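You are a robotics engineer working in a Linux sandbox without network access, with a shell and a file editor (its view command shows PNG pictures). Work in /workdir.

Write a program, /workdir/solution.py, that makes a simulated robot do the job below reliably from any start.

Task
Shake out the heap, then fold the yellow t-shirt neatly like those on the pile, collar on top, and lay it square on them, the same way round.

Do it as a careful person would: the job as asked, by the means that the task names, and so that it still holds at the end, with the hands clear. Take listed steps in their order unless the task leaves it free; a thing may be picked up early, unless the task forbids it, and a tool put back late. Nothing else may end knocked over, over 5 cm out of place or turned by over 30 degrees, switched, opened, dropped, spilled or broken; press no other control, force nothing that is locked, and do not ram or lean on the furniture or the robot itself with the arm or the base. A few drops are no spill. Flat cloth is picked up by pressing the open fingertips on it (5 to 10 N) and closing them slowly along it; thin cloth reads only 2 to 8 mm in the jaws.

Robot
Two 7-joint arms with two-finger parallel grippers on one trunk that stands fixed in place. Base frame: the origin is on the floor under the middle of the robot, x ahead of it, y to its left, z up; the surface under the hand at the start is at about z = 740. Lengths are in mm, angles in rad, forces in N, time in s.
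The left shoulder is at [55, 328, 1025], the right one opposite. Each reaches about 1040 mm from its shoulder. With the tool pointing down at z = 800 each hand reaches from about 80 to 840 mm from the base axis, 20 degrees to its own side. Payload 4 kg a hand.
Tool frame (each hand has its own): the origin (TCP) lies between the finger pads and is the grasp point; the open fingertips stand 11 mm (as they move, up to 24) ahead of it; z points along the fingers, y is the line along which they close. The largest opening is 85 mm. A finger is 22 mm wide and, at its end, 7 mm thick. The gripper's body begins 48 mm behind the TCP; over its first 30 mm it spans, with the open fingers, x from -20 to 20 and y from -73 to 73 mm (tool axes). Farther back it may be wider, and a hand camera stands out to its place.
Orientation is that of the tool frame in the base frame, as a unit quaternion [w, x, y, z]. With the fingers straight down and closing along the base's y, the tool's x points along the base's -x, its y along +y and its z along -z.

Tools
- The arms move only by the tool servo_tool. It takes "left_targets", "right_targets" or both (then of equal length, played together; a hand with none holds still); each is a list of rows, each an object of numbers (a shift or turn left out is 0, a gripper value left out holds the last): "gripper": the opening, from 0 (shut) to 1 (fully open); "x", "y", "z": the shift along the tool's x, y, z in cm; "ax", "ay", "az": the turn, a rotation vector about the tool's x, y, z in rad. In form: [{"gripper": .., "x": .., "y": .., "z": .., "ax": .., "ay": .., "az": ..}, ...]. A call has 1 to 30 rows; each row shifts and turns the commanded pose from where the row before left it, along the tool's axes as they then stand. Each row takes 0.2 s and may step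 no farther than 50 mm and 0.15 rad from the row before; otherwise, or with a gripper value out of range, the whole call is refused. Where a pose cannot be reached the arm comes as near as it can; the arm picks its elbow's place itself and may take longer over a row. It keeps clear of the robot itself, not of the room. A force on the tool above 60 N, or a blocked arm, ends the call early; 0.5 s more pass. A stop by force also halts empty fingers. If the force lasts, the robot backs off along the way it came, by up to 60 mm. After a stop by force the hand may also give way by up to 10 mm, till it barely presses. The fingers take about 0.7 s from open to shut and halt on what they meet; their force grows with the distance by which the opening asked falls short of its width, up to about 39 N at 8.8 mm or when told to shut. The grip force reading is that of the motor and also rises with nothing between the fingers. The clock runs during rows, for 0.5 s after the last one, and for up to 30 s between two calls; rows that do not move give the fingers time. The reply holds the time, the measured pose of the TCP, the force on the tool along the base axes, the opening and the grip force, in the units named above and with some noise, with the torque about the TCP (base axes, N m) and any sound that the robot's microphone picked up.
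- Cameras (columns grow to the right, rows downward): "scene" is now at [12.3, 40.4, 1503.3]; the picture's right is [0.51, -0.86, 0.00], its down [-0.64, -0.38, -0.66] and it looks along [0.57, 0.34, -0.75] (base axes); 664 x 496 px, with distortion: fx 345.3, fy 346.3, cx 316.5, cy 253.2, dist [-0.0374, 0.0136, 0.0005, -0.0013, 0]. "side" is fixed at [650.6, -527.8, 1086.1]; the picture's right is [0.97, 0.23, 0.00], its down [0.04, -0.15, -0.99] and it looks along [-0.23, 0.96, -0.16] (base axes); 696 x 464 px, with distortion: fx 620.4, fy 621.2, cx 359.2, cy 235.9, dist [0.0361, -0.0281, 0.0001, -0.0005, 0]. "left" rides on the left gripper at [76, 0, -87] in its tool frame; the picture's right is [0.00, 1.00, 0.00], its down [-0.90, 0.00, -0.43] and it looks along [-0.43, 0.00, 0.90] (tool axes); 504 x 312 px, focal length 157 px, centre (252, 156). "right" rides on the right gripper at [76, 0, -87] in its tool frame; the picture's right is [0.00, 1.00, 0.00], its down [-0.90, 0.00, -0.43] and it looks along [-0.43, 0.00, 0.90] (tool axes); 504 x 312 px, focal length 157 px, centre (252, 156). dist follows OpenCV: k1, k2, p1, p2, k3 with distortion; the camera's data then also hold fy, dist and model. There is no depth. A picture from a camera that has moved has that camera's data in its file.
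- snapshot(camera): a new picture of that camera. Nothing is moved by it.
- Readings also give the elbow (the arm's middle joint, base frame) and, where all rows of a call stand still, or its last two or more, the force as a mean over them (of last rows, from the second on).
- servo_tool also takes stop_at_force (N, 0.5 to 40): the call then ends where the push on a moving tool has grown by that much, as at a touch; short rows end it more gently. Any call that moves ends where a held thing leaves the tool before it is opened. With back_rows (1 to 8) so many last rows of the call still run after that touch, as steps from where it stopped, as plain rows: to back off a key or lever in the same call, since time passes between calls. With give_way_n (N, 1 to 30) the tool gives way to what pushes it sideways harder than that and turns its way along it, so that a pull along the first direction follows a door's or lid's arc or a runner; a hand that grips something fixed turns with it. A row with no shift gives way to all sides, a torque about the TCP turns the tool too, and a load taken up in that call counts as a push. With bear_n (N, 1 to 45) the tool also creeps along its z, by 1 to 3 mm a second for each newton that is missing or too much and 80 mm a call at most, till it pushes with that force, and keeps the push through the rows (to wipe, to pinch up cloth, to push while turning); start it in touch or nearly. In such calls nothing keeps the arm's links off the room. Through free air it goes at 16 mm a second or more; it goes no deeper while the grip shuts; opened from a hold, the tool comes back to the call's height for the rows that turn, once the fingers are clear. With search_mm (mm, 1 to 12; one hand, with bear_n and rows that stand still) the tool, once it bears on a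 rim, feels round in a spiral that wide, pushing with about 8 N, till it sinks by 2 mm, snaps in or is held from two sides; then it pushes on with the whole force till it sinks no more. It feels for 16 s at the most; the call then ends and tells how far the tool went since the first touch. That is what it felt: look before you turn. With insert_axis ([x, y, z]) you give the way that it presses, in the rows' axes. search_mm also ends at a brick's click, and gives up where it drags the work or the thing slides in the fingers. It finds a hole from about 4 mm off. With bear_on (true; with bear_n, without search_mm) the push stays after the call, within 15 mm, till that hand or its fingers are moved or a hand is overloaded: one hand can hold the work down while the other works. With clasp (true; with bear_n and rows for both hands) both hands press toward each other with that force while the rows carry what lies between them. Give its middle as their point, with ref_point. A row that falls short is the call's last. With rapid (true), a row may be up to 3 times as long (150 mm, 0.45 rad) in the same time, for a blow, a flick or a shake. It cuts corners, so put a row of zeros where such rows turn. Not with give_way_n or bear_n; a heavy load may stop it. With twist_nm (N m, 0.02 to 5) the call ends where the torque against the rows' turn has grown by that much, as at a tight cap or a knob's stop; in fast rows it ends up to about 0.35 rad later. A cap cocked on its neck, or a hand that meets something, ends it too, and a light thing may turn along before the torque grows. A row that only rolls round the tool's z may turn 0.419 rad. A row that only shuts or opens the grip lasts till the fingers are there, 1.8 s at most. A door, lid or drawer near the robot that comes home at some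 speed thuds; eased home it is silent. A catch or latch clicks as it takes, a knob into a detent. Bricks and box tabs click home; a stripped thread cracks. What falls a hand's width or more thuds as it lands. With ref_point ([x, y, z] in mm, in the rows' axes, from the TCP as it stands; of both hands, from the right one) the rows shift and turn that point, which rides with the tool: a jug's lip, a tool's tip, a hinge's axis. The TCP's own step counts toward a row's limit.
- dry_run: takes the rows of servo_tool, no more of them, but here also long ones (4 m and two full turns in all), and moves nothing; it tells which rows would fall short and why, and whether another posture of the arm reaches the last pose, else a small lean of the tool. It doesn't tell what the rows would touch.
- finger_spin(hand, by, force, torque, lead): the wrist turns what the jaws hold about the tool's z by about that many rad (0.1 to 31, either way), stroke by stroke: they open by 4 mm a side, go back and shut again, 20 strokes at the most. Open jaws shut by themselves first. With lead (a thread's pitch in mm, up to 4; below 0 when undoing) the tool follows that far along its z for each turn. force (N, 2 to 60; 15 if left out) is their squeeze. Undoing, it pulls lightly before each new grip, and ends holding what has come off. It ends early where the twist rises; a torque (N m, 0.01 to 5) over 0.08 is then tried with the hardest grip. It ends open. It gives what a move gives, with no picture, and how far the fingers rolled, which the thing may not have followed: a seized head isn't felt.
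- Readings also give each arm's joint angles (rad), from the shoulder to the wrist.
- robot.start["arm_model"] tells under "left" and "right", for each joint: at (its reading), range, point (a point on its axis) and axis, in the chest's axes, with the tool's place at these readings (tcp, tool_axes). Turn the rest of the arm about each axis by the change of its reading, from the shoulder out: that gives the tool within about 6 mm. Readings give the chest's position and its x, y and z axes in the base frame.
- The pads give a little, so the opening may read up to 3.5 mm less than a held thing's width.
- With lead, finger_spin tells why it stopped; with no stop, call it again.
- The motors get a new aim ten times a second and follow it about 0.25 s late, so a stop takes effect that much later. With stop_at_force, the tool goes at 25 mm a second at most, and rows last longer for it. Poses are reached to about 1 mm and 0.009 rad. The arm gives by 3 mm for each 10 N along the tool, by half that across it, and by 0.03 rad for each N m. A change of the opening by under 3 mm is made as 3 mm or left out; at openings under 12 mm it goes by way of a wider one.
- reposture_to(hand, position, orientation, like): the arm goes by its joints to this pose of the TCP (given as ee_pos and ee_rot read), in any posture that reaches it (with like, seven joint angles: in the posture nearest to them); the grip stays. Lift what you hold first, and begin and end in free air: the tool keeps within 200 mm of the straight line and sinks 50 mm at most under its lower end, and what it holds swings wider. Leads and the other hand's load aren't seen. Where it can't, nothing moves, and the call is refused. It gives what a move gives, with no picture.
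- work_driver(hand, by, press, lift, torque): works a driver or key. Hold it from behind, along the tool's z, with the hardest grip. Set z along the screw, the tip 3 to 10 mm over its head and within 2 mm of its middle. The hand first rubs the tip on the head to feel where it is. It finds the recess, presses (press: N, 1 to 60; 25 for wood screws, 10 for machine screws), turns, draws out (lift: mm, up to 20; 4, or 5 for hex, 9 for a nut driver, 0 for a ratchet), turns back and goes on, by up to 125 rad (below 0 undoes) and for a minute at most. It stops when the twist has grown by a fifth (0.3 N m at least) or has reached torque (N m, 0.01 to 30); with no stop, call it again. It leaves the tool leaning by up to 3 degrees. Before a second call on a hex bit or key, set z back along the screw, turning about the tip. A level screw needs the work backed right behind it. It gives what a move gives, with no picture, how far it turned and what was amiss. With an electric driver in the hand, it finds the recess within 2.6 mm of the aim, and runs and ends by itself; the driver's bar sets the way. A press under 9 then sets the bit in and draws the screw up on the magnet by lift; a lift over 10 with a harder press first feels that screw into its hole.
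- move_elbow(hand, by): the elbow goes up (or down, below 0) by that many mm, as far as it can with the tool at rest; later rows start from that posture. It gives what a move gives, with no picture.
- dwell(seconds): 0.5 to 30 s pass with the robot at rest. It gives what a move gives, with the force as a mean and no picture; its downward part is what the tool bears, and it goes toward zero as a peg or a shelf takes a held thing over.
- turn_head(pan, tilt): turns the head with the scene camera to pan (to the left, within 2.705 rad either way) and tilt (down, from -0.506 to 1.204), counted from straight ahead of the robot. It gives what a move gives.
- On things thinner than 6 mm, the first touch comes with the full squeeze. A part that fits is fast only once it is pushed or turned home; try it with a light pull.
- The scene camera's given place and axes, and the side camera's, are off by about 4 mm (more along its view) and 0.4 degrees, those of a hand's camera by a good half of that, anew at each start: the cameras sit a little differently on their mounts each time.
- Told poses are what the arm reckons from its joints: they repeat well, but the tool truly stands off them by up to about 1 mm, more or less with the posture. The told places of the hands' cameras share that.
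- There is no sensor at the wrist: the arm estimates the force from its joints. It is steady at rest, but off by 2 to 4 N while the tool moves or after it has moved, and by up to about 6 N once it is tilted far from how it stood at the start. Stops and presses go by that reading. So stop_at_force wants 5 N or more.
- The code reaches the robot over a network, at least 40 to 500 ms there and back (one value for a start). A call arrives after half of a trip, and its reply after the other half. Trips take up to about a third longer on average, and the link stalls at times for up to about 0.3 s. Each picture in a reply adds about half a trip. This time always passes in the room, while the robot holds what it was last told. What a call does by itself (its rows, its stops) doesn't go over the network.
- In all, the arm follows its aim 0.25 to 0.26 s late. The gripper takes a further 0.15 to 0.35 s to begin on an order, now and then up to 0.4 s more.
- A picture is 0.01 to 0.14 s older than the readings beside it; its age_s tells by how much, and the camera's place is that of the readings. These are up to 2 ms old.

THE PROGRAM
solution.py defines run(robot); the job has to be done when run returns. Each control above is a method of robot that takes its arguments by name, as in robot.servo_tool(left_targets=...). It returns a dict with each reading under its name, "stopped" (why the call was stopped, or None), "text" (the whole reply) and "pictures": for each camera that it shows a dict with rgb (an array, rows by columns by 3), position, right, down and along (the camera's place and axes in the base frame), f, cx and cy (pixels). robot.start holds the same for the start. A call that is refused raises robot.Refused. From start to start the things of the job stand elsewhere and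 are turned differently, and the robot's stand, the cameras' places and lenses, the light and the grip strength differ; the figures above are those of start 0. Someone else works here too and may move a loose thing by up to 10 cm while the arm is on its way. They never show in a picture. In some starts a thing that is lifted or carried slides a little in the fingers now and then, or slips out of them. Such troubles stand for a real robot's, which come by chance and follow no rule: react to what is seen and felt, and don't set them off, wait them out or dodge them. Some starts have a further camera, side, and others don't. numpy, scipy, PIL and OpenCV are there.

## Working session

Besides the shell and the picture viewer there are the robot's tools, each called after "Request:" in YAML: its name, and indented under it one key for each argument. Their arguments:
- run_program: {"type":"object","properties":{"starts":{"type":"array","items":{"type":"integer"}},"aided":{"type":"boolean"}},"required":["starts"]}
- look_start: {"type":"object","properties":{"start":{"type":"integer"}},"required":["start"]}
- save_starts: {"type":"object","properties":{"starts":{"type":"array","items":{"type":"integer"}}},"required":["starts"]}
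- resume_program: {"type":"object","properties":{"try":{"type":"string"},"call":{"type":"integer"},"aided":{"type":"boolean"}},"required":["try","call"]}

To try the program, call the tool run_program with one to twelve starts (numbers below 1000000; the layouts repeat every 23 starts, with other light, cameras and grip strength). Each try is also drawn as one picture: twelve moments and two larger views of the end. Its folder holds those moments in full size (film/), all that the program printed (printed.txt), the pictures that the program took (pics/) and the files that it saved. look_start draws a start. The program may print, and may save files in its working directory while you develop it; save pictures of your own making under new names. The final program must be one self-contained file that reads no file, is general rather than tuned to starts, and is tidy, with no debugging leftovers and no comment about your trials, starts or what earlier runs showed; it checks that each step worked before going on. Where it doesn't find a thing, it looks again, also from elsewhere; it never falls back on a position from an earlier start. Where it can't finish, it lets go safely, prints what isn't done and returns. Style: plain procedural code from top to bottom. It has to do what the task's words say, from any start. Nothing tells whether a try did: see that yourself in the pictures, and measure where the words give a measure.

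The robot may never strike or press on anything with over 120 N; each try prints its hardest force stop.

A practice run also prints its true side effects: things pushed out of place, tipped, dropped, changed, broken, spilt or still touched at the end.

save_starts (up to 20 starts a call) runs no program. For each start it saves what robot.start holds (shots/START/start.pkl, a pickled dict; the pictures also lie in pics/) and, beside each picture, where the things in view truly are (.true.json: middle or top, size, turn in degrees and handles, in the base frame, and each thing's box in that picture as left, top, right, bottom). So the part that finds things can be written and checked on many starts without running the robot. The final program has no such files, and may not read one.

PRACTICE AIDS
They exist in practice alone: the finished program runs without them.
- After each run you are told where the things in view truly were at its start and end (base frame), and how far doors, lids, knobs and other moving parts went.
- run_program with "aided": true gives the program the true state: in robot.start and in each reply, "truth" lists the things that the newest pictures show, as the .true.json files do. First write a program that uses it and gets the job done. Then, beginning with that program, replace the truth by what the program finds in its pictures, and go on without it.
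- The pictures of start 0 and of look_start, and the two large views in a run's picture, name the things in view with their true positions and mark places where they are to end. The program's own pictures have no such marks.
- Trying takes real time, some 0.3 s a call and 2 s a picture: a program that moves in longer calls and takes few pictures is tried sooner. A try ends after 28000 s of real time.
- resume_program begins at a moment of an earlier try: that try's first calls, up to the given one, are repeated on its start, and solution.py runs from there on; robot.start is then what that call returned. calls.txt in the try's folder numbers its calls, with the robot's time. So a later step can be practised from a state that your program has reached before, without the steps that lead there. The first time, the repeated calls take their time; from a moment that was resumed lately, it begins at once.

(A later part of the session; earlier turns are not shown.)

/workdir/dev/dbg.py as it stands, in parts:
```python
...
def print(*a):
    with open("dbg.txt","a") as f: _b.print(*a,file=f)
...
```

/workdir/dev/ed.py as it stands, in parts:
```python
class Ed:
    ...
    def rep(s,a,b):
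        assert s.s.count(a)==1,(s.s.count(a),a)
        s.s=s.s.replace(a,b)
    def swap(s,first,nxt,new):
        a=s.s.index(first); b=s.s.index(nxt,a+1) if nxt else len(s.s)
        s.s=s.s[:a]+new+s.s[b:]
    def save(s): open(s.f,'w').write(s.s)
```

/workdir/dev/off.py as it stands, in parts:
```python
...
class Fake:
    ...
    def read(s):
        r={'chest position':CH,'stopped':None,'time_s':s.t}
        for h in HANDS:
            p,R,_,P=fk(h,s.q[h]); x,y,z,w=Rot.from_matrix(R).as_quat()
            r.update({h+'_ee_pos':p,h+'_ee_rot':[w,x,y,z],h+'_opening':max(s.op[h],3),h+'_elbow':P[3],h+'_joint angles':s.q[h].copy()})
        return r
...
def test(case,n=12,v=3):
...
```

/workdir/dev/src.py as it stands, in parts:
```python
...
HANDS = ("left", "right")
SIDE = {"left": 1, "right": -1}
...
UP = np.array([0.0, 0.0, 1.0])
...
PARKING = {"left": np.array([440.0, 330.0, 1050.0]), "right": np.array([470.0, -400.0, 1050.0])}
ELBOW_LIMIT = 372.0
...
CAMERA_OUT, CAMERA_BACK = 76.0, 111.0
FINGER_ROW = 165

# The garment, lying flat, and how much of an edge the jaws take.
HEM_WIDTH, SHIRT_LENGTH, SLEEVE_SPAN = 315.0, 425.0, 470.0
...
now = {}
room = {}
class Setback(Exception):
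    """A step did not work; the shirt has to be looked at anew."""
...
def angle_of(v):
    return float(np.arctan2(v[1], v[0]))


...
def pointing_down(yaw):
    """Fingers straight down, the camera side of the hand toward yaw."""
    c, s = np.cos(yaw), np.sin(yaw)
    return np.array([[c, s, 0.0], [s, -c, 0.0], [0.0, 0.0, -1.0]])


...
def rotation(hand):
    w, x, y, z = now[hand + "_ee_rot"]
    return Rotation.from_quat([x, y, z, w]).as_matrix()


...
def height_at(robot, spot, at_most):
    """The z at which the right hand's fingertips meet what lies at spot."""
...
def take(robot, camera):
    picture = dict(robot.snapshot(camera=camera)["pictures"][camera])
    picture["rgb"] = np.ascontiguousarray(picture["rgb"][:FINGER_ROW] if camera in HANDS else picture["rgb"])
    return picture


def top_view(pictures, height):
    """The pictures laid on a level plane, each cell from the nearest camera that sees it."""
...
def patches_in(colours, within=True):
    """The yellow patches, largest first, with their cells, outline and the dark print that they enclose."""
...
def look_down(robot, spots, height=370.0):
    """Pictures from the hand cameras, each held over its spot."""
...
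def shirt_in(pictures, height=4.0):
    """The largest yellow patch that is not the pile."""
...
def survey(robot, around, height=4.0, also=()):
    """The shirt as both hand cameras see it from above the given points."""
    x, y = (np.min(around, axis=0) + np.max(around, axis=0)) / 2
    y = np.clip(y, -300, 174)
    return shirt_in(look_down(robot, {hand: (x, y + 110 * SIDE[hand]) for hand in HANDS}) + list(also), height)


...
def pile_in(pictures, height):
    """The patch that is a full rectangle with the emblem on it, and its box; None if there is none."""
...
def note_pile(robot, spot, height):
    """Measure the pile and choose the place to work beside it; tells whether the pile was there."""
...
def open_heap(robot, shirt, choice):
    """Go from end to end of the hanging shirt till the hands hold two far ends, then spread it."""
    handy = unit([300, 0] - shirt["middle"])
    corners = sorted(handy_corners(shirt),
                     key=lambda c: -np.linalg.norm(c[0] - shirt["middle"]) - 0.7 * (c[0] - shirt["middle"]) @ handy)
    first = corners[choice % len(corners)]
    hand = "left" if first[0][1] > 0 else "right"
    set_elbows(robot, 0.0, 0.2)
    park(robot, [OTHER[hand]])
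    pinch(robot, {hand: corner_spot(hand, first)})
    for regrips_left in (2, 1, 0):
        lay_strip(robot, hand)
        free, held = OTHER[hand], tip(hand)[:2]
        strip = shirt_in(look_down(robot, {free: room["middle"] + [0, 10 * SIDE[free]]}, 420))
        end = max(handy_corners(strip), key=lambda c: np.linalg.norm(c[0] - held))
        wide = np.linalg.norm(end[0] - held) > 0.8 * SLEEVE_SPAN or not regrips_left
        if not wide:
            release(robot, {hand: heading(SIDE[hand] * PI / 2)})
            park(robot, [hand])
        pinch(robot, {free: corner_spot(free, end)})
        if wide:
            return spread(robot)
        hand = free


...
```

```bash
cd /workdir/dev && cat mk.sh dbg.py sum.sh ed.py off.py; ls; ls ..
```

```text
#!/bin/bash
cd /workdir; cat dev/src.py $2 > solution.py; sed "s/@LIMIT@/${1:-400}/" dev/dbg.py >> solution.py; python3 -c "import solution"; date


# ======== development wrapper
import time as _time, pickle as _pickle
_T0=_time.time(); _N=[0]; _LAST={}; _LOG=[]; _LIMIT=float("@LIMIT@")
import builtins as _b, traceback as _tb
def print(*a):
    with open("dbg.txt","a") as f: _b.print(*a,file=f)
np.set_printoptions(precision=1,suppress=True,linewidth=200)
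def _short(x):
    if isinstance(x,dict):
        if "mask" in x: return f"patch(area={x['area']:.0f},mid={x['middle']})"
        if "rgb" in x: return "pic"
        return "{"+", ".join(f"{k}:{_short(v)}" for k,v in x.items())+"}"
    if isinstance(x,np.ndarray):
        if x.shape==(2,) and abs(np.linalg.norm(x)-1)<1e-3: return f"<{np.degrees(angle_of(x)):.1f}>"
        return str(x) if x.size<5 else "arr"
    if isinstance(x,(list,tuple)): return "["+", ".join(map(_short,x))+"]"
    if isinstance(x,float): return f"{x:.2f}"
    return str(x) if isinstance(x,(int,str,np.bool_,type(None))) else ""
def _img(name):
    cv2.imwrite(name,np.ascontiguousarray(_LAST["im"][::-1,::-1,::-1]))
def _px(p): return (int((p[1]+900)/CELL),int((p[0]-100)/CELL))
def _trace(name,enter=False):
    f=globals()[name]
    def g(*a,**k):
        if enter: print(f"[{now['time_s']:.0f}s {_time.time()-_T0:.0f}r #{len(_LOG)}] {name}",_short(a[1:]))
        if name=="pinch" and "im" in _LAST:
            for e,i,R in a[1].values(): cv2.line(_LAST["im"],_px(e),_px(e+27*i),(255,0,0),2)
            _img(_LAST["name"])
        r=f(*a,**k)
        if name=="top_view": _LAST["im"]=r.clip(0,255).astype(np.uint8); return r
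        if name in("shirt_in","pile_in"):
            if name=="shirt_in":
                for p in r["outline"][::3]: _LAST["im"][_px(p)[::-1]]=(0,0,255)
            _N[0]+=1; _LAST["name"]=f"map{_N[0]:02d}_{now['time_s']:.0f}s_{name[:4]}{len(a[0])}.jpg"; _img(_LAST["name"])
        if name=="pinch": print("     ",{h:(now[h+"_opening"],now[h+"_finger_force"]) for h in a[1]})
        if not enter: print("    ",name,"->",_short(r))
        return r
    globals()[name]=g
for _n in "top_view shirt_in pile_in hem_of flat_frame box_of table_edge taut_half middle_line height_at shows_emblem lies_neatly".split(): _trace(_n)
for _n in "pinch lay_strip spread open_heap lay_by_hem fold_side fold_in_half lay_on_pile take_by_crease take_off_pile let_go".split(): _trace(_n,True)
class _Stop(BaseException): pass
class _Proxy:
    def __init__(s,r): s.r=r; s.start=r.start; s.Refused=r.Refused; s.last=None
    def __getattr__(s,n):
        def g(**k):
            if now["time_s"]>_LIMIT: raise _Stop()
            r=getattr(s.r,n)(**k)
            _LOG.append((n,k,{a:b for a,b in r.items() if a!="pictures"}))
            ex=[l for l in r["text"].split("\n") if not l.startswith(("left_","right_","chest","head","time_s","taken","stops so far","hardest press")) and "allow a turn" not in l]
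            if ex: print("      !",len(_LOG),n,ex)
            if n=="snapshot":
                for t in r.get("truth",[]):
                    if t["name"]=="yellow t-shirt":
                        x=str({a:np.array(t[a]).astype(int).tolist() if a!="lies_open" else t[a] for a in("own_corners","neck","top_z","lies_open")})
                        if x!=s.last: print("      truth",x)
                        s.last=x
            return r
        return g
_run=run
def run(robot):
    p=_Proxy(robot)
    try:
        _run(p)
    except _Stop: print("STOPPED by dev limit")
    except Exception: print(_tb.format_exc())
    finally:
        _pickle.dump(_LOG,open("log.pkl","wb"))
        room.pop("arms",0); print("room",_short(room),"max elbow y",max(l[2]["left_elbow"][1] for l in _LOG if "left_elbow" in l[2]),"real",round(_time.time()-_T0))
#!/bin/bash
# compact per-start story
cd /workdir/runs
for d in $(ls -d $1_start* | sort -V); do echo "== $d"; grep -E "^\[|Setback|^ +!|Error|Not done|Done|not done" $d/dbg.txt | grep -v "pinch\|learn_room\|as much as was asked" | sed -E 's/^\[([0-9]+)s [0-9]+r #([0-9]+)\] ([a-z_]+).*/\3@\1#\2/; s/^ +//; s/out of reach, approached as far as the arm can/OOR/; s/; the commanded pose is now the measured one//' | cut -c1-${2:-170} | tr '\n' ' '; echo; done
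class Ed:
    def __init__(s,f='/workdir/dev/src.py'): s.f=f; s.s=open(f).read()
    def rep(s,a,b):
        assert s.s.count(a)==1,(s.s.count(a),a)
        s.s=s.s.replace(a,b)
    def swap(s,first,nxt,new):
        a=s.s.index(first); b=s.s.index(nxt,a+1) if nxt else len(s.s)
        s.s=s.s[:a]+new+s.s[b:]
    def save(s): open(s.f,'w').write(s.s)
"""offline kinematic robot"""
import numpy as np,sys,cv2,inspect,collections
from fit import fk,rv,M,Rot,CH,S0
import src
from src import *
RAD=np.repeat([45,48,45,40,-2,5],[9,12,9,5,3,5]); NAME=np.repeat('upper fore wrist palm cam fing'.split(),[9,12,9,5,3,5])
def body(p,R,P):
    z=R[:,2]; L=np.linspace
    return np.vstack([L(P[1],P[3],9),L(P[3],P[5],12),L(P[5],p-150*z,9),L(p-150*z,p-70*z,5),L(p+R@[76,0,-87],p+R@[76,0,-120],3),L(p-70*z,p+20*z,5)])
class Fake:
    Refused=ValueError
    def __init__(s,rng):
        s.rng=rng; s.q={'left':np.array([.29,.195,.075,1.546,-.017,1.405,1.356]),'right':np.array([-.412,.269,-.321,1.468,.086,1.415,1.658])}; s.op={h:50. for h in HANDS}; s.log=[]; s.t=0
        now.update(s.read())
    def read(s):
        r={'chest position':CH,'stopped':None,'time_s':s.t}
        for h in HANDS:
            p,R,_,P=fk(h,s.q[h]); x,y,z,w=Rot.from_matrix(R).as_quat()
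            r.update({h+'_ee_pos':p,h+'_ee_rot':[w,x,y,z],h+'_opening':max(s.op[h],3),h+'_elbow':P[3],h+'_joint angles':s.q[h].copy()})
        return r
    def where(s):
        return '/'.join(f'{f.f_code.co_name}:{f.f_lineno}' for f in s.frames()[::-1] if f.f_code.co_filename.endswith('src.py') and f.f_code.co_name not in('move',))
    def frames(s):
        f=sys._getframe(); o=[]
        while f: o.append(f); f=f.f_back
        return o
    def note(s,w,err=0):
        F={h:fk(h,s.q[h]) for h in HANDS}; A,B=(body(F[h][0],F[h][1],F[h][3]) for h in HANDS)
        D=np.linalg.norm(A[:,None]-B,axis=2)-RAD[:,None]-RAD; i,j=np.unravel_index(D.argmin(),D.shape)
        lim={h:np.minimum(s.q[h]-M[h]['range'][:,0],M[h]['range'][:,1]-s.q[h]) for h in HANDS}; hl=min(HANDS,key=lambda h:lim[h].min())
        s.log.append(dict(w=w,gap=D.min(),pair=NAME[i]+'-'+NAME[j],ey=F['left'][3][3][1],lim=lim[hl].min(),j=hl[0]+str(lim[hl].argmin()+1),err=err,ql=s.q['left'],qr=s.q['right'],pl=F['left'][0],pr=F['right'][0],rey=F['right'][3][3][1]))
    def ik(s,h,q,p,R,n=2,post=None):
        for it in range(n):
            a,b,J,P=fk(h,q); e=np.r_[(p-a)/1000,rv(R@b.T)]
            Jp=J.T@np.linalg.inv(J@J.T+1e-5*np.eye(6)); dq=Jp@e
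            if post is not None: g=(post-q)*0.5; dq+=g-Jp@(J@g)
            q=q+dq/max(1,np.abs(dq).max()/0.4)
        return q
    def servo_tool(s,left_targets=None,right_targets=None,**o):
        T={h:t for h,t in zip(HANDS,(left_targets,right_targets)) if t}; w=s.where()
        pose={h:fk(h,s.q[h])[:2] for h in T}
        for rows in zip(*T.values()):
            err=0
            for h,r in zip(T,rows):
                p,R=pose[h]; dp=R@np.array([r.get(k,0) for k in 'xyz'])*5; dR=Rot.from_rotvec(np.array([r.get(k,0) for k in('ax','ay','az')])/2).as_matrix()
                q0=s.q[h]
                for _ in range(2): p=p+dp; R=R@dR; s.q[h]=s.ik(h,s.q[h],p,R)
                pose[h]=p,R; err=max(err,0 if o.get('rapid') else np.abs(s.q[h]-q0).max())
                if 'gripper' in r: s.op[h]=85*r['gripper']
            s.note(w,err); s.t+=.2
        s.t+=.7
        return s.read()
    def reposture_to(s,hand,position,orientation,like):
        w,x,y,z=orientation; R=Rot.from_quat([x,y,z,w]).as_matrix(); like=np.array(like); d=s.rng.uniform(-.07,.07); like=like+d*np.array([-.8,0,1,0,-.4,0,0])
        q=s.ik(hand,like,np.array(position),R,25,like); q0=s.q[hand]; wh=s.where()
        for t in np.linspace(0,1,8)[1:]: s.q[hand]=q0+t*(q-q0); s.note(wh)
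        s.t+=6
        return s.read()
    def move_elbow(s,hand,by):
        q=s.q[hand]; p,R=fk(hand,q)[:2]; s.t+=1.5; s.ne=getattr(s,'ne',0)+1
        for _ in range(40):
            J=fk(hand,q)[2]; n=np.linalg.svd(J)[2][-1]
            c=max((q,s.ik(hand,q+.06*n,p,R),s.ik(hand,q-.06*n,p,R)),key=lambda q:fk(hand,q)[3][3][2])
            if c is q or abs(q[2])<.35: break
            q=c
        s.q[hand]=q; s.note(s.where()); return s.read()
SH=np.array([(157,0),(157,255),(205,235),(245,330),(157,410),(45,430)],float); SH=np.vstack([SH,SH[::-1]*[-1,1]])
def patch(poly):
    m=np.zeros(GRID.shape[:2],np.uint8); cv2.fillPoly(m,[((np.array(poly)-GRID[0,0])/CELL)[:,::-1].round().astype(np.int32)],1)
    mask=m>0; rim=cv2.findContours(m,0,1)[0][0][:,0]; c=GRID[mask]
    return dict(mask=mask,cells=c,outline=GRID[rim[:,1],rim[:,0]],print=mask&False,area=len(c)*4,middle=c.mean(0))
def placed(poly,o,up): return patch(o+np.array(poly)@np.array([left_of(up),up]))
def setup(seed):
    rng=np.random.default_rng(seed); room.clear(); room['table']=740.; room['arms']=S0['arm_model']; room['edge']=rng.uniform(190,345)
    room['pile']=dict(middle=np.array([room['edge']+rng.uniform(200,255),rng.uniform(-525,-345)]),along=heading(rng.uniform(-.45,.45)),length=215,width=181,height=42)
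    if seed<4: room['edge']=[190,345][seed%2]; room['pile']['middle']=np.array([room['edge']+[205,250][seed%2],[-525,-345][seed//2]])
    room['middle']=np.array([max(510.0, room["edge"] + 255), np.clip(room['pile']["middle"][1] + 420, 50, 100)])
    rb=Fake(rng); src.take=lambda *a:None; src.pile_in=lambda *a:None; src.taut_half=lambda p:rng.uniform(200,240)
    [settle_arm(rb,h,PARKING[h]) for h in HANDS]; rb.log=[]
    return rb,rng
def surveyed(rb,sh):
    src.shirt_in=lambda *a,**k:sh; return survey(rb,sh['outline'])
def c_heap(rb,rng,first=True):
    m=np.array([room['edge']+rng.uniform(200,420),rng.uniform(100,410)]) if first else room['middle']+rng.uniform(-120,120,2)
    a=np.sort(rng.uniform(0,.7,8)+np.arange(8)*PI/4); sh=patch(m+np.c_[np.cos(a),np.sin(a)]*rng.uniform(80,130,(8,1))*(1 if first else 1.7)); surveyed(rb,sh)
    def strip(*a,**k):
        h=[h for h in HANDS if holds(h)][0]; t=tip(h)[:2]; d=heading(-SIDE[h]*PI/2+rng.uniform(-.15,.15)); L=rng.uniform(340,520); e=rng.uniform(-60,60)
        return placed([(0,0),(70,L-rng.uniform(20,150)),(e,L),(-70,L-rng.uniform(20,150))],t,d)
    src.shirt_in=strip; open_heap(rb,sh,0 if first else rng.integers(3)); src.between(rb)
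def c_heap2(rb,rng): c_heap(rb,rng,False)
def c_sleeve(rb,rng):
    s=rng.choice([-1,1]); up=heading(rng.choice([0,PI])+s*rng.uniform(.6,1.1)); m=room['middle']*[1,0]+[-50,30]+rng.uniform(-30,30,2)
    sh=placed(SH,m-230*up,up); sh=patch(np.maximum(sh['outline'],[room['middle'][0]-170,-999])); surveyed(rb,sh)
    if sleeve_ends(sh): set_elbows(rb,0,.2); pinch(rb,sleeve_ends(sh)); spread(rb); src.between(rb)
def hemcase(rb,rng,ang,m,emb):
    up=heading(ang); sh=placed(SH,m-200*up,up); surveyed(rb,sh); src.shows_emblem=lambda p:emb
    lay_by_hem(rb,dict(middle=m-200*up,up=up,half=rng.uniform(140,160))); surveyed(rb,placed(SH,room['middle']+[0,215],heading(-PI/2)))
def c_hem(rb,rng): hemcase(rb,rng,PI+rng.uniform(-.3,.3),room['middle']*[1,0]+[-50,30]+rng.uniform(-30,30,2),True)
def c_hemback(rb,rng): hemcase(rb,rng,PI+rng.uniform(-.3,.3),room['middle']*[1,0]+[-50,30]+rng.uniform(-30,30,2),False)
def c_hemleft(rb,rng): hemcase(rb,rng,-PI/2+rng.uniform(-.2,.2),room['middle']+rng.uniform(-30,30,2),rng.random()<.5)
def c_hemany(rb,rng): hemcase(rb,rng,rng.uniform(-PI,PI),room['middle']*[1,0]+[0,30]+rng.uniform(-40,40,2),rng.random()<.5)
def c_fold(rb,rng):
    hemcase(rb,rng,PI,room['middle']*[1,0]+[-50,30],rng.random()<.5); rb.log=[]
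    up=heading(-PI/2+rng.uniform(-.12,.15)); o=room['middle']+[0,215]+rng.uniform(-15,15,2); sh=placed(SH,o,up); fr=dict(origin=o,up=up,widths=np.array([315.,315]))
    src.shirt_in=lambda *a,**k:sh
    src.before_fold(rb)
    for side,lo in((1,-999),(-1,-84)):
        nx=placed(np.clip(SH,[lo,0],[84,999]),o,up); src.shirt_in=lambda *a,**k:nx; sh=fold_side(rb,sh,fr,side)
    nx=placed(np.clip(SH,[-84,212],[84,999]),o,up); sh=fold_in_half(rb,sh,fr); lay_on_pile(rb,*take_by_crease(rb,sh,fr)); let_go(rb); look_down(rb,{'right':room['pile']['middle']+[0,30]})
if not hasattr(src,'between'): src.between=park
if not hasattr(src,'before_fold'): src.before_fold=lambda r:None
def test(case,n=12,v=3):
    logs=[]
    for seed in range(n):
        rb,rng=setup(seed)
        try: case(rb,rng)
        except Setback as e: print('  setback',seed,e)
        for l in rb.log: l['seed']=seed
        logs+=rb.log
    print('==',case.__name__,'right elbow y',min(l['rey'] for l in logs).round())
    for key,sg,thr in(('gap',1,35),('ey',-1,-365),('lim',1,.03),('err',-1,-.45)):
        by=collections.defaultdict(list)
        for l in logs:
            if sg*l[key]<thr: by[l['w']].append(l)
        for w in sorted(by,key=lambda w:min(sg*l[key] for l in by[w]))[:v]:
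            l=min(by[w],key=lambda l:sg*l[key])
            print(f"  {key} {l[key]:.2f} {l['pair'] if key=='gap' else l['j'] if key=='lim' else ''} {w} n={len({x['seed'] for x in by[w]})} seed{l['seed']} L{l['pl'].astype(int)} R{l['pr'].astype(int)} q3 {l['ql'][2]:.1f} {l['qr'][2]:.1f}")
    return logs
def c_half(rb,rng):
    up=heading(-PI/2+rng.uniform(-.12,.15)); o=room['middle']+[0,215]+rng.uniform(-15,15,2); fr=dict(origin=o,up=up,widths=np.array([315.,315]))
    sh=placed(np.clip(SH,[-84,0],[84,999]),o,up); surveyed(rb,sh)
    nx=placed(np.clip(SH,[-84,212],[84,999]),o,up); src.shirt_in=lambda *a,**k:nx; fold_in_half(rb,sh,fr)
def c_sides(rb,rng):
    up=heading(-PI/2+rng.uniform(-.12,.15)); o=room['middle']+[0,215]+rng.uniform(-15,15,2); fr=dict(origin=o,up=up,widths=np.array([315.,315])); sh=placed(SH,o,up); surveyed(rb,sh)
    for side,lo in((1,-999),(-1,-84)):
        nx=placed(np.clip(SH,[lo,0],[84,999]),o,up); src.shirt_in=lambda *a,**k:nx; sh=fold_side(rb,sh,fr,side)
def c_carry(rb,rng):
    up=heading(-PI/2+rng.uniform(-.12,.15)); o=room['middle']+[0,215]+rng.uniform(-15,15,2); fr=dict(origin=o,up=up,widths=np.array([315.,315]))
    sh=placed(np.clip(SH,[-84,212],[84,999]),o,up); surveyed(rb,sh); lay_on_pile(rb,*take_by_crease(rb,sh,fr)); let_go(rb); look_down(rb,{'right':room['pile']['middle']+[0,30]})
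def c_off(rb,rng):
    src.height_at=lambda *a:790; take_off_pile(rb)
def c_abort(rb,rng):
    n=[rng.integers(2,9)]; f=rb.servo_tool; case=[c_heap,c_hem,c_hemback,c_half,c_carry,c_sides][rng.integers(6)]
    def g(left_targets=None,right_targets=None,**o):
        n[0]-=1
        if n[0]: return f(left_targets,right_targets,**o)
        k=rng.integers(1,len(left_targets or right_targets)+1); f(left_targets and left_targets[:k],right_targets and right_targets[:k],**o)
        if rng.random()<.7: rb.op[HANDS[rng.integers(2)]]=30
        now.update(rb.read()); raise Setback()
    rb.servo_tool=g
    try: case(rb,rng)
    except Setback: pass
    rb.servo_tool=f; rb.log=[]; let_go(rb)
def score(a):
    case,n,kw=a; logs=[]
    for seed in range(n):
        rb,rng=setup(seed); globals()['c_'+case](rb,rng); logs+=rb.log
    g=min(logs,key=lambda l:l['gap']); m=min(logs,key=lambda l:l['lim'])
    return f"{case} {kw} gap {g['gap']:.0f} {g['pair']} {g['w'].split('/')[-1]} ey {max(l['ey'] for l in logs):.0f} lim {m['lim']:.2f} {m['j']} err {max(l['err'] for l in logs):.2f}"
def scan(cases,n,**ks):
    import itertools,multiprocessing
    with multiprocessing.Pool(2) as p:
        for r in p.map(score,[(c,n,dict(zip(ks,v))) for c in cases.split() for v in itertools.product(*ks.values())]): print(r)
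if __name__=='__main__':
    for c in sys.argv[2:]: test(globals()['c_'+c],int(sys.argv[1]))
a.txt
arms.py
b.txt
cal.py
col.py
colmin.py
dbg.py
ed.py
fin.py
fit.py
flap.py
hi.py
kin.py
lib0.py
m_left0.png
m_left1.png
m_right0.png
m_right1.png
m_scene0.png
m_scene1.png
maps.py
mk.sh
mont.py
o.png
o2.png
off.py
pics.py
src.py
src_013.py
src_021.py
st2.py
stage.py
sum.sh
t1.py
t2.py
t3.py
t4.py
t5.py
t6.py
t7.py
t8.py
tr.py
util.py
x_carry.py
x_elbow.py
dev
pics
runs
shots
solution.py
start0
```

```bash
cd /workdir/dev && sed -n 366,652p src.py
```

```text
def take(robot, camera):
    picture = dict(robot.snapshot(camera=camera)["pictures"][camera])
    picture["rgb"] = np.ascontiguousarray(picture["rgb"][:FINGER_ROW] if camera in HANDS else picture["rgb"])
    return picture


def top_view(pictures, height):
    """The pictures laid on a level plane, each cell from the nearest camera that sees it."""
    points = np.dstack([GRID, np.full(GRID.shape[:2], room["table"] + height)])
    colours, nearest = np.zeros(points.shape, np.float32), np.full(GRID.shape[:2], np.inf)
    for picture in pictures:
        col, row = (np.clip(a, -9, 9999).astype(np.float32) for a in pixels_of(picture, points))
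        rows, cols = picture["rgb"].shape[:2]
        distance = np.linalg.norm(points - picture["position"], axis=2)
        better = (col > 1) & (col < cols - 2) & (row > 1) & (row < rows - 2) & (distance < nearest)
        colours[better] = cv2.remap(picture["rgb"].astype(np.float32), col - 0.5, row - 0.5, cv2.INTER_LINEAR)[better]
        nearest[better] = distance[better]
    return colours


def yellow_in(colours):
    colours = cv2.GaussianBlur(colours, (0, 0), 0.8)
    red, green, blue = np.moveaxis(colours, 2, 0)
    yellow = (np.minimum(red, green) - blue > 0.15 * (red + green + blue + 15)) & (red > 0.85 * green)
    return ndimage.binary_opening(yellow, iterations=2)


def patches_in(colours, within=True):
    """The yellow patches, largest first, with their cells, outline and the dark print that they enclose."""
    yellow, red = yellow_in(colours) & within, colours[..., 0]
    labels, _ = ndimage.label(ndimage.binary_fill_holes(ndimage.binary_closing(yellow, iterations=2)))
    patches = []
    for label in np.flatnonzero(np.bincount(labels.ravel())[1:] * CELL ** 2 > 2500) + 1:
        mask = labels == label
        rim = max(cv2.findContours(mask.astype(np.uint8), cv2.RETR_EXTERNAL, cv2.CHAIN_APPROX_NONE)[0], key=len)[:, 0]
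        cells, dark = GRID[mask], ~yellow | (red < 0.55 * np.median(red[mask]))
        patches.append({"mask": mask, "cells": cells, "outline": GRID[rim[:, 1], rim[:, 0]], "print": mask & dark,
                        "area": len(cells) * CELL ** 2, "middle": cells.mean(0)})
    return sorted(patches, key=lambda patch: -patch["area"])


def covered(patch, points):
    """The share of points that lie on the patch."""
    index = np.round((points.reshape(-1, 2) - GRID[0, 0]) / CELL).astype(int)
    index = np.clip(index, 0, np.array(GRID.shape[:2]) - 1)
    return patch["mask"][index[:, 0], index[:, 1]].mean()


def emblem_of(patch):
    """Middle of the emblem on the chest, or None where it doesn't show."""
    solid = ndimage.binary_opening(ndimage.binary_fill_holes(ndimage.binary_closing(patch["print"])), iterations=9)
    return GRID[solid].mean(0) if solid.sum() * CELL ** 2 > 1200 else None


def lettering_side(colours, patch, emblem):
    """The way from the emblem to the dark lettering under it."""
    red = colours[..., 0]
    dark = np.maximum(1 - red / np.maximum(ndimage.grey_closing(red, size=9), 1) - 0.15, 0)
    distance = np.linalg.norm(GRID - emblem, axis=2)
    ring = (distance > 50) & (distance < 78) & ndimage.binary_erosion(patch["mask"], iterations=4)
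    return unit(dark[ring] ** 2 @ (GRID[ring] - emblem))


def box_of(patch, roughly):
    """The rectangle round a patch; its "along" is the axis nearest to roughly."""
    turn = np.radians(cv2.minAreaRect(patch["outline"].astype(np.float32))[2])
    along = max((heading(turn + k * PI / 2) for k in range(4)), key=lambda axis: axis @ roughly)
    axes = np.array([along, left_of(along)])
    low, high = np.percentile(patch["cells"] @ axes.T, [0.2, 99.8], axis=0)
    length, width = high - low + CELL
    return {"middle": (low + high) / 2 @ axes, "along": along, "length": length, "width": width,
            "fill": patch["area"] / (length * width)}


def look_down(robot, spots, height=370.0):
    """Pictures from the hand cameras, each held over its spot."""
    ways = {}
    for hand, (x, y) in spots.items():
        point = above([np.clip(x, 330, 650), min(y + SIDE[hand] * CAMERA_OUT, 360)], height - CAMERA_BACK)
        ways[hand] = [(point, pointing_down(-SIDE[hand] * PI / 2))]
    move(robot, ways)
    return [take(robot, hand) for hand in spots]


def shirt_in(pictures, height=4.0):
    """The largest yellow patch that is not the pile."""
    pile = room["pile"]
    corners = np.array([pile["middle"] + a * (pile["length"] / 2 + 25) * pile["along"]
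                        + b * (pile["width"] / 2 + 25) * left_of(pile["along"]) for a in (-1, 1) for b in (-1, 1)])
    free = (GRID[..., 0] > room["edge"] - 30).astype(np.uint8)
    for picture in pictures:
        eye = np.asarray(picture["position"])
        stretch = (eye[2] - room["table"]) / (eye[2] - room["table"] - pile["height"])
        shadow = (np.vstack([corners, eye[:2] + stretch * (corners - eye[:2])]) - GRID[0, 0]) / CELL
        cv2.fillConvexPoly(free, cv2.convexHull(shadow[:, ::-1].astype(np.int32)), 0)
    patches = patches_in(top_view(pictures, height), free > 0)
    if not patches:
        raise Setback("the shirt is not to be seen")
    return patches[0]


def survey(robot, around, height=4.0, also=()):
    """The shirt as both hand cameras see it from above the given points."""
    x, y = (np.min(around, axis=0) + np.max(around, axis=0)) / 2
    y = np.clip(y, -300, 174)
    return shirt_in(look_down(robot, {hand: (x, y + 110 * SIDE[hand]) for hand in HANDS}) + list(also), height)


def table_edge(colours):
    """x of the table's near edge: where its even, pale top ends."""
    profile = np.median(colours[:, np.abs(GRID[0, :, 1] + 50) < 150], axis=1).min(axis=1)
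    xs = GRID[:, 0, 0]
    off = (profile < 0.7 * np.median(profile[(xs > 420) & (xs < 520)])) & (xs < 450)
    return xs[off].max() if off.any() else xs[0]


def pile_in(pictures, height):
    """The patch that is a full rectangle with the emblem on it, and its box; None if there is none."""
    colours = top_view(pictures, height)
    for patch in patches_in(colours):
        emblem = emblem_of(patch)
        if emblem is not None and 25000 < patch["area"] < 70000:
            box = box_of(patch, -lettering_side(colours, patch, emblem))
            if box["fill"] > 0.82:
                return dict(box, emblem=emblem, cells=patch["cells"])
    return None


def measure_pile(robot, spot, height):
    """The pile as the right hand's camera sees it from above; its rounded edges lie a little under its top."""
    pile = pile_in(look_down(robot, {"right": spot + [0, 30]}), height - 11)
    return pile and dict(pile, height=height)


def find_pile(robot):
    """Find the pile with the head camera, feel its height and measure it."""
    for pan in (0.0, -0.5, 0.5):
        now.update(robot.turn_head(pan=pan, tilt=0.9))
        rough = pile_in([take(robot, "scene")], 30.0)
        if rough:
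            break
    now.update(robot.turn_head(pan=0.0, tilt=0.9))
    if not (rough and note_pile(robot, rough["middle"], height_at(robot, rough["middle"], 100) - room["table"])):
        raise Setback("the pile is not to be seen")


def note_pile(robot, spot, height):
    """Measure the pile and choose the place to work beside it; tells whether the pile was there."""
    pile = measure_pile(robot, spot, height)
    if pile:
        room["pile"] = pile
        room["middle"] = np.array([max(510.0, room["edge"] + 255), np.clip(pile["middle"][1] + 420, 50, 80)])
    return bool(pile)


def find_shirt(robot):
    """Look over the table with the head camera, then at the shirt from above; also notes a pile that was moved."""
    park(robot)
    overview = take(robot, "scene")
    pile = pile_in([overview], 30.0)
    if pile and 25 < np.linalg.norm(pile["middle"] - room["pile"]["middle"]) < 150:
        note_pile(robot, pile["middle"], room["pile"]["height"])
    return survey(robot, shirt_in([overview], 15.0)["outline"], also=[overview])


# ---------------------------------------------------------------- getting ready

def ready_arms(robot):
    """Bring the hands apart and away from the wall, and the arms into their easy posture."""
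    inward = [400, min(tip("left")[1], 330) - 80, 1060]
    move(robot, {"left": [(inward,)], "right": [([400, -330, 1060], pointing_down(PI / 2))]})
    settle_arm(robot, "left", np.array([440.0, 240.0, 1050.0]))
    settle_arm(robot, "right", PARKING["right"])


def learn_table(robot):
    """Find the table's near edge, and feel its height at a free place."""
    now.update(robot.turn_head(pan=0.0, tilt=0.9))
    colours = top_view([take(robot, "scene")], 0.0)
    room["edge"] = table_edge(colours)
    clearance = ndimage.distance_transform_edt(~yellow_in(colours)) * CELL
    free = GRID[(clearance > 130) & (GRID[..., 0] > room["edge"] + 100)]
    room["table"] = height_at(robot, free[np.argmin(np.linalg.norm(free - [450, -150], axis=1))], 20)
    park(robot)


# ---------------------------------------------------------------- shaking out

def corners_of(patch):
    """Pointed places of the outline, each with the way from it into the cloth."""
    hull = cv2.convexHull(patch["outline"].astype(np.float32))
    corners = []
    for point in cv2.approxPolyDP(hull, 7, True)[:, 0].astype(float):
        near = patch["cells"][np.linalg.norm(patch["cells"] - point, axis=1) < 45]
        corners.append((point, unit(near.mean(0) - point)))
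    return corners


def corner_spot(hand, corner):
    """How a hand takes a corner: closing along the way into the cloth, with the wrist at ease."""
    point, inward = corner
    easy = (angle_of(point - SHOULDER[hand][:2]) - SIDE[hand] * PI / 2) / 2
    yaw = min((angle_of(inward) + k * PI / 2 for k in (-1, 1)), key=lambda a: abs(wrap(a - easy)))
    return point + 5 * inward, inward, pointing_down(yaw)


def rim_line(patch, origin, along, out, first, last):
    """Offset and slope of the patch's edge on the out side, between two distances along."""
    local = (patch["cells"] - origin) @ np.array([along, out]).T
    marks = np.array([(at, local[np.abs(local[:, 0] - at) < 3, 1].max(initial=-999)) for at in np.arange(first, last, 8.0)])
    i, j = np.triu_indices(len(marks), len(marks) // 3)
    slope = np.median((marks[j, 1] - marks[i, 1]) / (marks[j, 0] - marks[i, 0]))
    return np.median(marks[:, 1] - slope * marks[:, 0]), slope


def hem_of(patch):
    """Middle of the hem, its half width and the way from it to the collar, where it lies open with both corners."""
    best, hem = 0.86, None
    for (a, _), (b, _) in itertools.permutations(corners_of(patch), 2):
        span = np.linalg.norm(b - a)
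        axes = np.array([unit(b - a), left_of(unit(b - a))])
        u, v = ((patch["cells"] - a) @ axes.T).T
        band = u[(v > 20) & (v < 50)]
        if span < 0.7 * HEM_WIDTH or not len(band) or not 0.85 < np.ptp(band) / HEM_WIDTH < 1.1:
            continue
        middle, half = a + (band.min() + band.max()) / 2 * axes[0], np.ptp(band) / 2
        u, v = np.linspace(14 - half, half - 14, 30), np.linspace(20, 130, 15)
        inside = [np.column_stack([u, 0 * u + 22])] + [np.column_stack([0 * v + s * (half - 18), v]) for s in (-1, 1)]
        outside = [np.column_stack([u, 0 * u - 12])] + [np.column_stack([0 * v + s * (half + 22), v]) for s in (-1, 1)]
        score = covered(patch, middle + np.vstack(inside) @ axes) - covered(patch, middle + np.vstack(outside) @ axes)
        score += span / 2e4
        if score > best:
            best, hem = score, {"middle": middle, "up": axes[1], "half": half}
    return hem


def lay_strip(robot, hand):
    """Lift the shirt by one hand, shake it and draw it out along the table."""
    x, y = room["middle"]
    s, R = SIDE[hand], pointing_down(0.0)
    move(robot, {hand: [(above(tip(hand), max(220, tip(hand)[2] - room["table"])),), (above([x, y + 80 * s], 640), R)]})
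    shake(robot, [hand], heading(PI / 2))
    move(robot, {hand: [(above([x, y + s * dy], height), R) for dy, height in ((-175 - 15 * s, 530), (25, 280), (235, 50), (275, 25))]})


def spread(robot):
    """Lift the shirt by the two ends in the hands, pull it wide, shake it and lay it down."""
    middle, half, facing = pair_now()
    grips, inward = {hand: pointing_down(0.0) for hand in HANDS}, np.array([0.35, 0.35])
    high = np.array([room["middle"][0], max(room["pile"]["middle"][1] + 375, 0)])
    hang = (high, 500, 0, 0.4, inward)
    lift = pair_way([((middle + high) / 2, 300, facing / 2, 0.2, 0.7 * inward), hang], half, grips)
    move(robot, {hand: [(above(tip(hand), 100),)] + lift[hand] for hand in HANDS})
    half = max(half, min(taut_half(take(robot, "scene")), SLEEVE_SPAN / 2) - 12)
    move(robot, pair_way([hang], half, grips))
    shake(robot, HANDS, heading(0))
    lay = [(high + [dx, 0], height, 0, forward, (0.6 + forward) * inward)
           for dx, height, forward in ((230, 380, 0.4), (70, 230, 0.2), (-120, 40, 0), (-160, 25, 0))]
    move(robot, pair_way(lay, half, grips))
    withdraw(robot)


def taut_half(picture):
    """Half the length of the cloth's top edge as it sags between the hands."""
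    line = np.linspace(tip("left"), tip("right"), 9)
    drops = np.arange(0.0, 250.0, 3.0)
    yellow = yellow_in(picture["rgb"].astype(np.float32)).astype(float)
    for point in line[1:-1]:
        seen = ndimage.map_coordinates(yellow, pixels_of(picture, point - np.outer(drops, UP))[::-1], order=0) > 0
        point[2] -= drops[np.argmax(seen)]
    return np.linalg.norm(np.diff(line, axis=0), axis=1).sum() / 2


def handy_corners(shirt):
    """The corners that a hand can take without meeting the wall or the pile."""
    pile = room["pile"]
    axes, room_needed = np.array([pile["along"], left_of(pile["along"])]), np.array([pile["length"], pile["width"]]) / 2 + 55
    corners = [c for c in corners_of(shirt) if c[0][1] < 370 and (np.abs(axes @ (c[0] - pile["middle"])) > room_needed).any()]
    return corners or [min(corners_of(shirt), key=lambda c: np.linalg.norm(c[0] - room["middle"]))]


def open_heap(robot, shirt, choice):
    """Go from end to end of the hanging shirt till the hands hold two far ends, then spread it."""
    handy = unit([300, 0] - shirt["middle"])
    corners = sorted(handy_corners(shirt),
                     key=lambda c: -np.linalg.norm(c[0] - shirt["middle"]) - 0.7 * (c[0] - shirt["middle"]) @ handy)
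```

```bash
cd /workdir/dev && python3 - <<'E'
from ed import Ed
e=Ed()
e.rep('''    if now["left_elbow"][1] > ELBOW_LIMIT or now["left_joint angles"][2] < -0.45:
''','''    _, lean, swing = now["left_joint angles"][:3]
    if now["left_elbow"][1] > ELBOW_LIMIT or (lean > 0 and swing < -0.45):
''')
e.save()
E
time python3 off.py 60 abort
```

```text
== c_abort right elbow y -688.0
  gap 30.73 wrist-wrist let_go:349/withdraw:333 n=1 seed13 L[ 594 -153  833] R[ 476 -148  830] q3 0.2 -1.0
  ey 574.93  let_go:349/withdraw:333 n=9 seed53 L[503 261 910] R[ 581 -244  913] q3 -1.2 -0.6
  ey 524.90  let_go:349/settle_arm:234 n=5 seed53 L[488 284 879] R[ 581 -244  913] q3 -1.0 -0.6
  ey 397.25  let_go:349/put_down:342 n=3 seed53 L[503  61 805] R[581 -44 808] q3 -0.8 -0.5
  lim -0.03 r7 let_go:349/withdraw:333 n=2 seed46 L[698 102 912] R[ 539 -413  909] q3 0.2 -1.3
  lim -0.03 r7 let_go:349/settle_arm:234 n=1 seed46 L[673 146 942] R[ 539 -413  909] q3 0.2 -1.3
  lim -0.00 l7 let_go:349/put_down:342 n=1 seed43 L[475 162 803] R[543  47 808] q3 -0.1 -0.4
real	0m13.044s
user	0m13.153s
sys	0m0.104s
```

```bash
cd /workdir/dev && python3 - <<'E'
from off import *
np.set_printoptions(precision=2,suppress=True,linewidth=200)
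logs=test(c_abort,60,0)
import collections
by=collections.defaultdict(list)
for l in logs: by[l['seed']].append(l)
for s,L in by.items():
    if max(l['ey'] for l in L)>390:
        print('seed',s)
        last=None
        for i,l in enumerate(L):
            if i==0 or i==len(L)-1 or L[i+1]['w']!=l['w']: print('  ',l['w'],l['pl'].astype(int),round(l['ey']),l['ql'])
E
```

```text
== c_abort right elbow y -688.0
seed 4
   let_go:349/put_down:342 [ 576   12 1047] 287 [ 0.25  0.49 -0.08  1.39 -0.56  0.99  1.22]
   let_go:349/put_down:342 [571 141 804] 369 [-0.11  0.8  -0.22  1.77 -0.85  0.57  1.99]
   let_go:349/withdraw:333 [571 341 909] 440 [-0.42  0.66 -0.08  1.58 -0.64  1.08  2.01]
   let_go:349/settle_arm:234 [ 440  330 1073] 317 [ 0.26  0.17  0.32  1.59 -0.05  1.39  1.63]
seed 42
   let_go:349/put_down:342 [ 505 -263  909] 59 [ 1.06  0.84  0.23  1.15 -0.17  0.69  0.61]
   let_go:349/put_down:342 [547 117 806] 330 [ 0.02  0.69 -0.36  1.99 -0.36  0.07  1.56]
   let_go:349/withdraw:333 [547 317 911] 449 [-0.62  0.49 -0.53  1.91 -0.31  0.54  1.87]
   let_go:349/settle_arm:234 [ 439  329 1074] 318 [ 0.24  0.17  0.3   1.59 -0.05  1.39  1.63]
seed 43
   let_go:349/put_down:342 [ 532 -175 1038] 184 [ 0.81  0.51  0.09  1.43 -0.34  0.54  0.49]
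   let_go:349/put_down:342 [475 162 803] 348 [-0.05  0.68 -0.09  2.34 -2.09  0.57  3.06]
   let_go:349/withdraw:333 [475 342 908] 419 [-0.51  0.42  0.02  2.13 -1.03  0.84  2.35]
   let_go:349/settle_arm:234 [ 439  329 1074] 318 [ 0.24  0.17  0.3   1.59 -0.05  1.39  1.63]
seed 53
   let_go:349/put_down:342 [ 507 -129 1040] 203 [ 0.8   0.45  0.13  1.46 -0.36  0.71  0.4 ]
   let_go:349/put_down:342 [503  61 805] 397 [-0.2   0.84 -0.78  2.07 -1.22 -0.17  1.88]
   let_go:349/withdraw:333/mind_wall:195 [503  61 805] 349 [-0.04  0.75 -0.54  2.08  0.41 -0.06  0.18]
   let_go:349/withdraw:333 [503 261 910] 575 [-0.99  0.76 -1.21  2.02  0.45  0.5   0.53]
   let_go:349/settle_arm:234 [ 439  329 1074] 319 [ 0.24  0.17  0.29  1.59 -0.05  1.39  1.63]
```

```bash
cd /workdir/dev && python3 - <<'E'
from ed import Ed
e=Ed()
e.rep('''        space = np.clip(SIDE[hand] * (PARKING[hand][1] - here[1]), 0, 200)
''','''        space = np.clip(SIDE[hand] * (PARKING[hand][1] - here[1]) / 2, 0, 200)
''')
e.rep('''        ways[hand].append((here + space * away + rise * UP,))
''','''        ways[hand].append((here + space * away + rise * UP, pointing_down(angle_of(rotation(hand)[:, 0]))))
''')
e.rep('''    """Open the hands and lift them away, each toward its own side."""''','''    """Open the hands and lift them away upright, each toward its own side."""''')
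e.save()
E
time python3 off.py 150 abort; python3 off.py 12 heap sleeve carry
```

```text
== c_abort right elbow y -644.0
  gap 30.73 wrist-wrist let_go:349/withdraw:333 n=1 seed13 L[ 594 -153  833] R[ 476 -148  830] q3 0.2 -1.0
  ey 397.25  let_go:349/put_down:342 n=5 seed53 L[503  61 805] R[581 -44 808] q3 -0.8 -0.5
  ey 390.98  let_go:349/withdraw:333 n=5 seed53 L[504 107 847] R[582 -99 849] q3 -0.7 -0.5
  ey 376.61  let_go:349/withdraw:333/mind_wall:195 n=2 seed99 L[657 277 806] R[513  48 806] q3 -0.2 -0.0
  lim -0.25 l7 let_go:349/withdraw:333/mind_wall:195 n=1 seed91 L[756  64 802] R[509  45 808] q3 -0.3 -0.1
  lim -0.25 l7 let_go:349/withdraw:333 n=2 seed91 L[756  64 802] R[509  45 808] q3 -0.3 -0.1
  lim -0.06 l7 let_go:349/put_down:342 n=2 seed91 L[756  64 802] R[509  45 808] q3 -0.5 -0.1
  err 0.76  let_go:349/withdraw:333 n=4 seed112 L[461 122 868] R[566 -35 849] q3 -0.1 -0.6
  err 0.73  let_go:349/put_down:342 n=2 seed112 L[445  80 849] R[566  23 852] q3 -0.2 -0.6
== c_heap right elbow y -375.0
== c_sleeve right elbow y -377.0
== c_carry right elbow y -584.0
  gap 28.14 cam-palm take_by_crease:848/pinch:297 n=5 seed1 L[563  54 860] R[674  19 856] q3 0.6 -0.6
real	0m24.637s
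user	0m24.795s
sys	0m0.084s
```

```bash
cd /workdir/dev && python3 - <<'E'
from ed import Ed
e=Ed()
e.rep('''    """The largest yellow patch that is not the pile."""''','''    """The largest yellow patch that is not the pile; None if there is none."""''')
e.rep('''    patches = patches_in(top_view(pictures, height), free > 0)
    if not patches:
        raise Setback("the shirt is not to be seen")
    return patches[0]
''','''    return next(iter(patches_in(top_view(pictures, height), free > 0)), None)


def seen(thing, name):
    if not thing:
        raise Setback(f"the {name} is not to be seen")
    return thing


def look_round(robot, find, height):
    """Turn the head from side to side till find sees its thing; returns that and the picture."""
    for pan in (0.0, 0.5, -0.5):
        now.update(robot.turn_head(pan=pan, tilt=HEAD_TILT))
        picture = take(robot, "scene")
        thing = find([picture], height)
        if thing:
            break
    if pan:
        now.update(robot.turn_head(pan=0.0, tilt=HEAD_TILT))
    return thing, picture
''')
e.rep('''    return shirt_in(look_down(robot, {hand: (x, y + 110 * SIDE[hand]) for hand in HANDS}) + list(also), height)
''','''    pictures = look_down(robot, {hand: (x, y + 110 * SIDE[hand]) for hand in HANDS})
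    return seen(shirt_in(pictures + list(also), height), "shirt")
''')
e.swap('''    for pan in (0.0, -0.5, 0.5):''','''def note_pile''','''    spot = seen(look_round(robot, pile_in, 30.0)[0], "pile")["middle"]
    seen(note_pile(robot, spot, height_at(robot, spot, 100) - room["table"]), "pile")


''')
e.rep('''    overview = take(robot, "scene")
    pile = pile_in([overview], 30.0)
''','''    rough, overview = look_round(robot, shirt_in, 15.0)
    pile = pile_in([overview], 30.0)
''')
e.rep('''survey(robot, shirt_in([overview], 15.0)["outline"], also=[overview])''','''survey(robot, seen(rough, "shirt")["outline"], also=[overview])''')
e.rep('''    now.update(robot.turn_head(pan=0.0, tilt=0.9))
    colours''','''    now.update(robot.turn_head(pan=0.0, tilt=HEAD_TILT))
    colours''')
e.rep('''FINGER_ROW = 165
''','''FINGER_ROW = 165
HEAD_TILT = 0.9
''')
e.rep('''strip = shirt_in(look_down(robot, {free: room["middle"] + [0, 10 * SIDE[free]]}, 420))''','''strip = seen(shirt_in(look_down(robot, {free: room["middle"] + [0, 10 * SIDE[free]]}, 420)), "shirt")''')
e.save()
s=open('dbg.py').read()
s=s.replace('if name=="shirt_in":','if name=="shirt_in" and r:')
open('dbg.py','w').write(s)
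E
python3 off.py 6 heap hem fold; ./mk.sh 480
```

```text
== c_heap right elbow y -374.0
== c_hem right elbow y -373.0
== c_fold right elbow y -645.0
  gap 25.69 cam-palm take_by_crease:860/pinch:298 n=4 seed4 L[560  70 860] R[671  38 856] q3 0.6 -0.6
  gap 30.52 palm-palm fold_in_half:838/swing_over:788/release:314 n=3 seed1 L[ 687 -157  833] R[ 574 -180  830] q3 0.2 -1.2
  gap 33.35 palm-palm fold_in_half:838/swing_over:787 n=2 seed1 L[ 685 -118  788] R[ 571 -140  785] q3 0.2 -1.1
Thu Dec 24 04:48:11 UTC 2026
```

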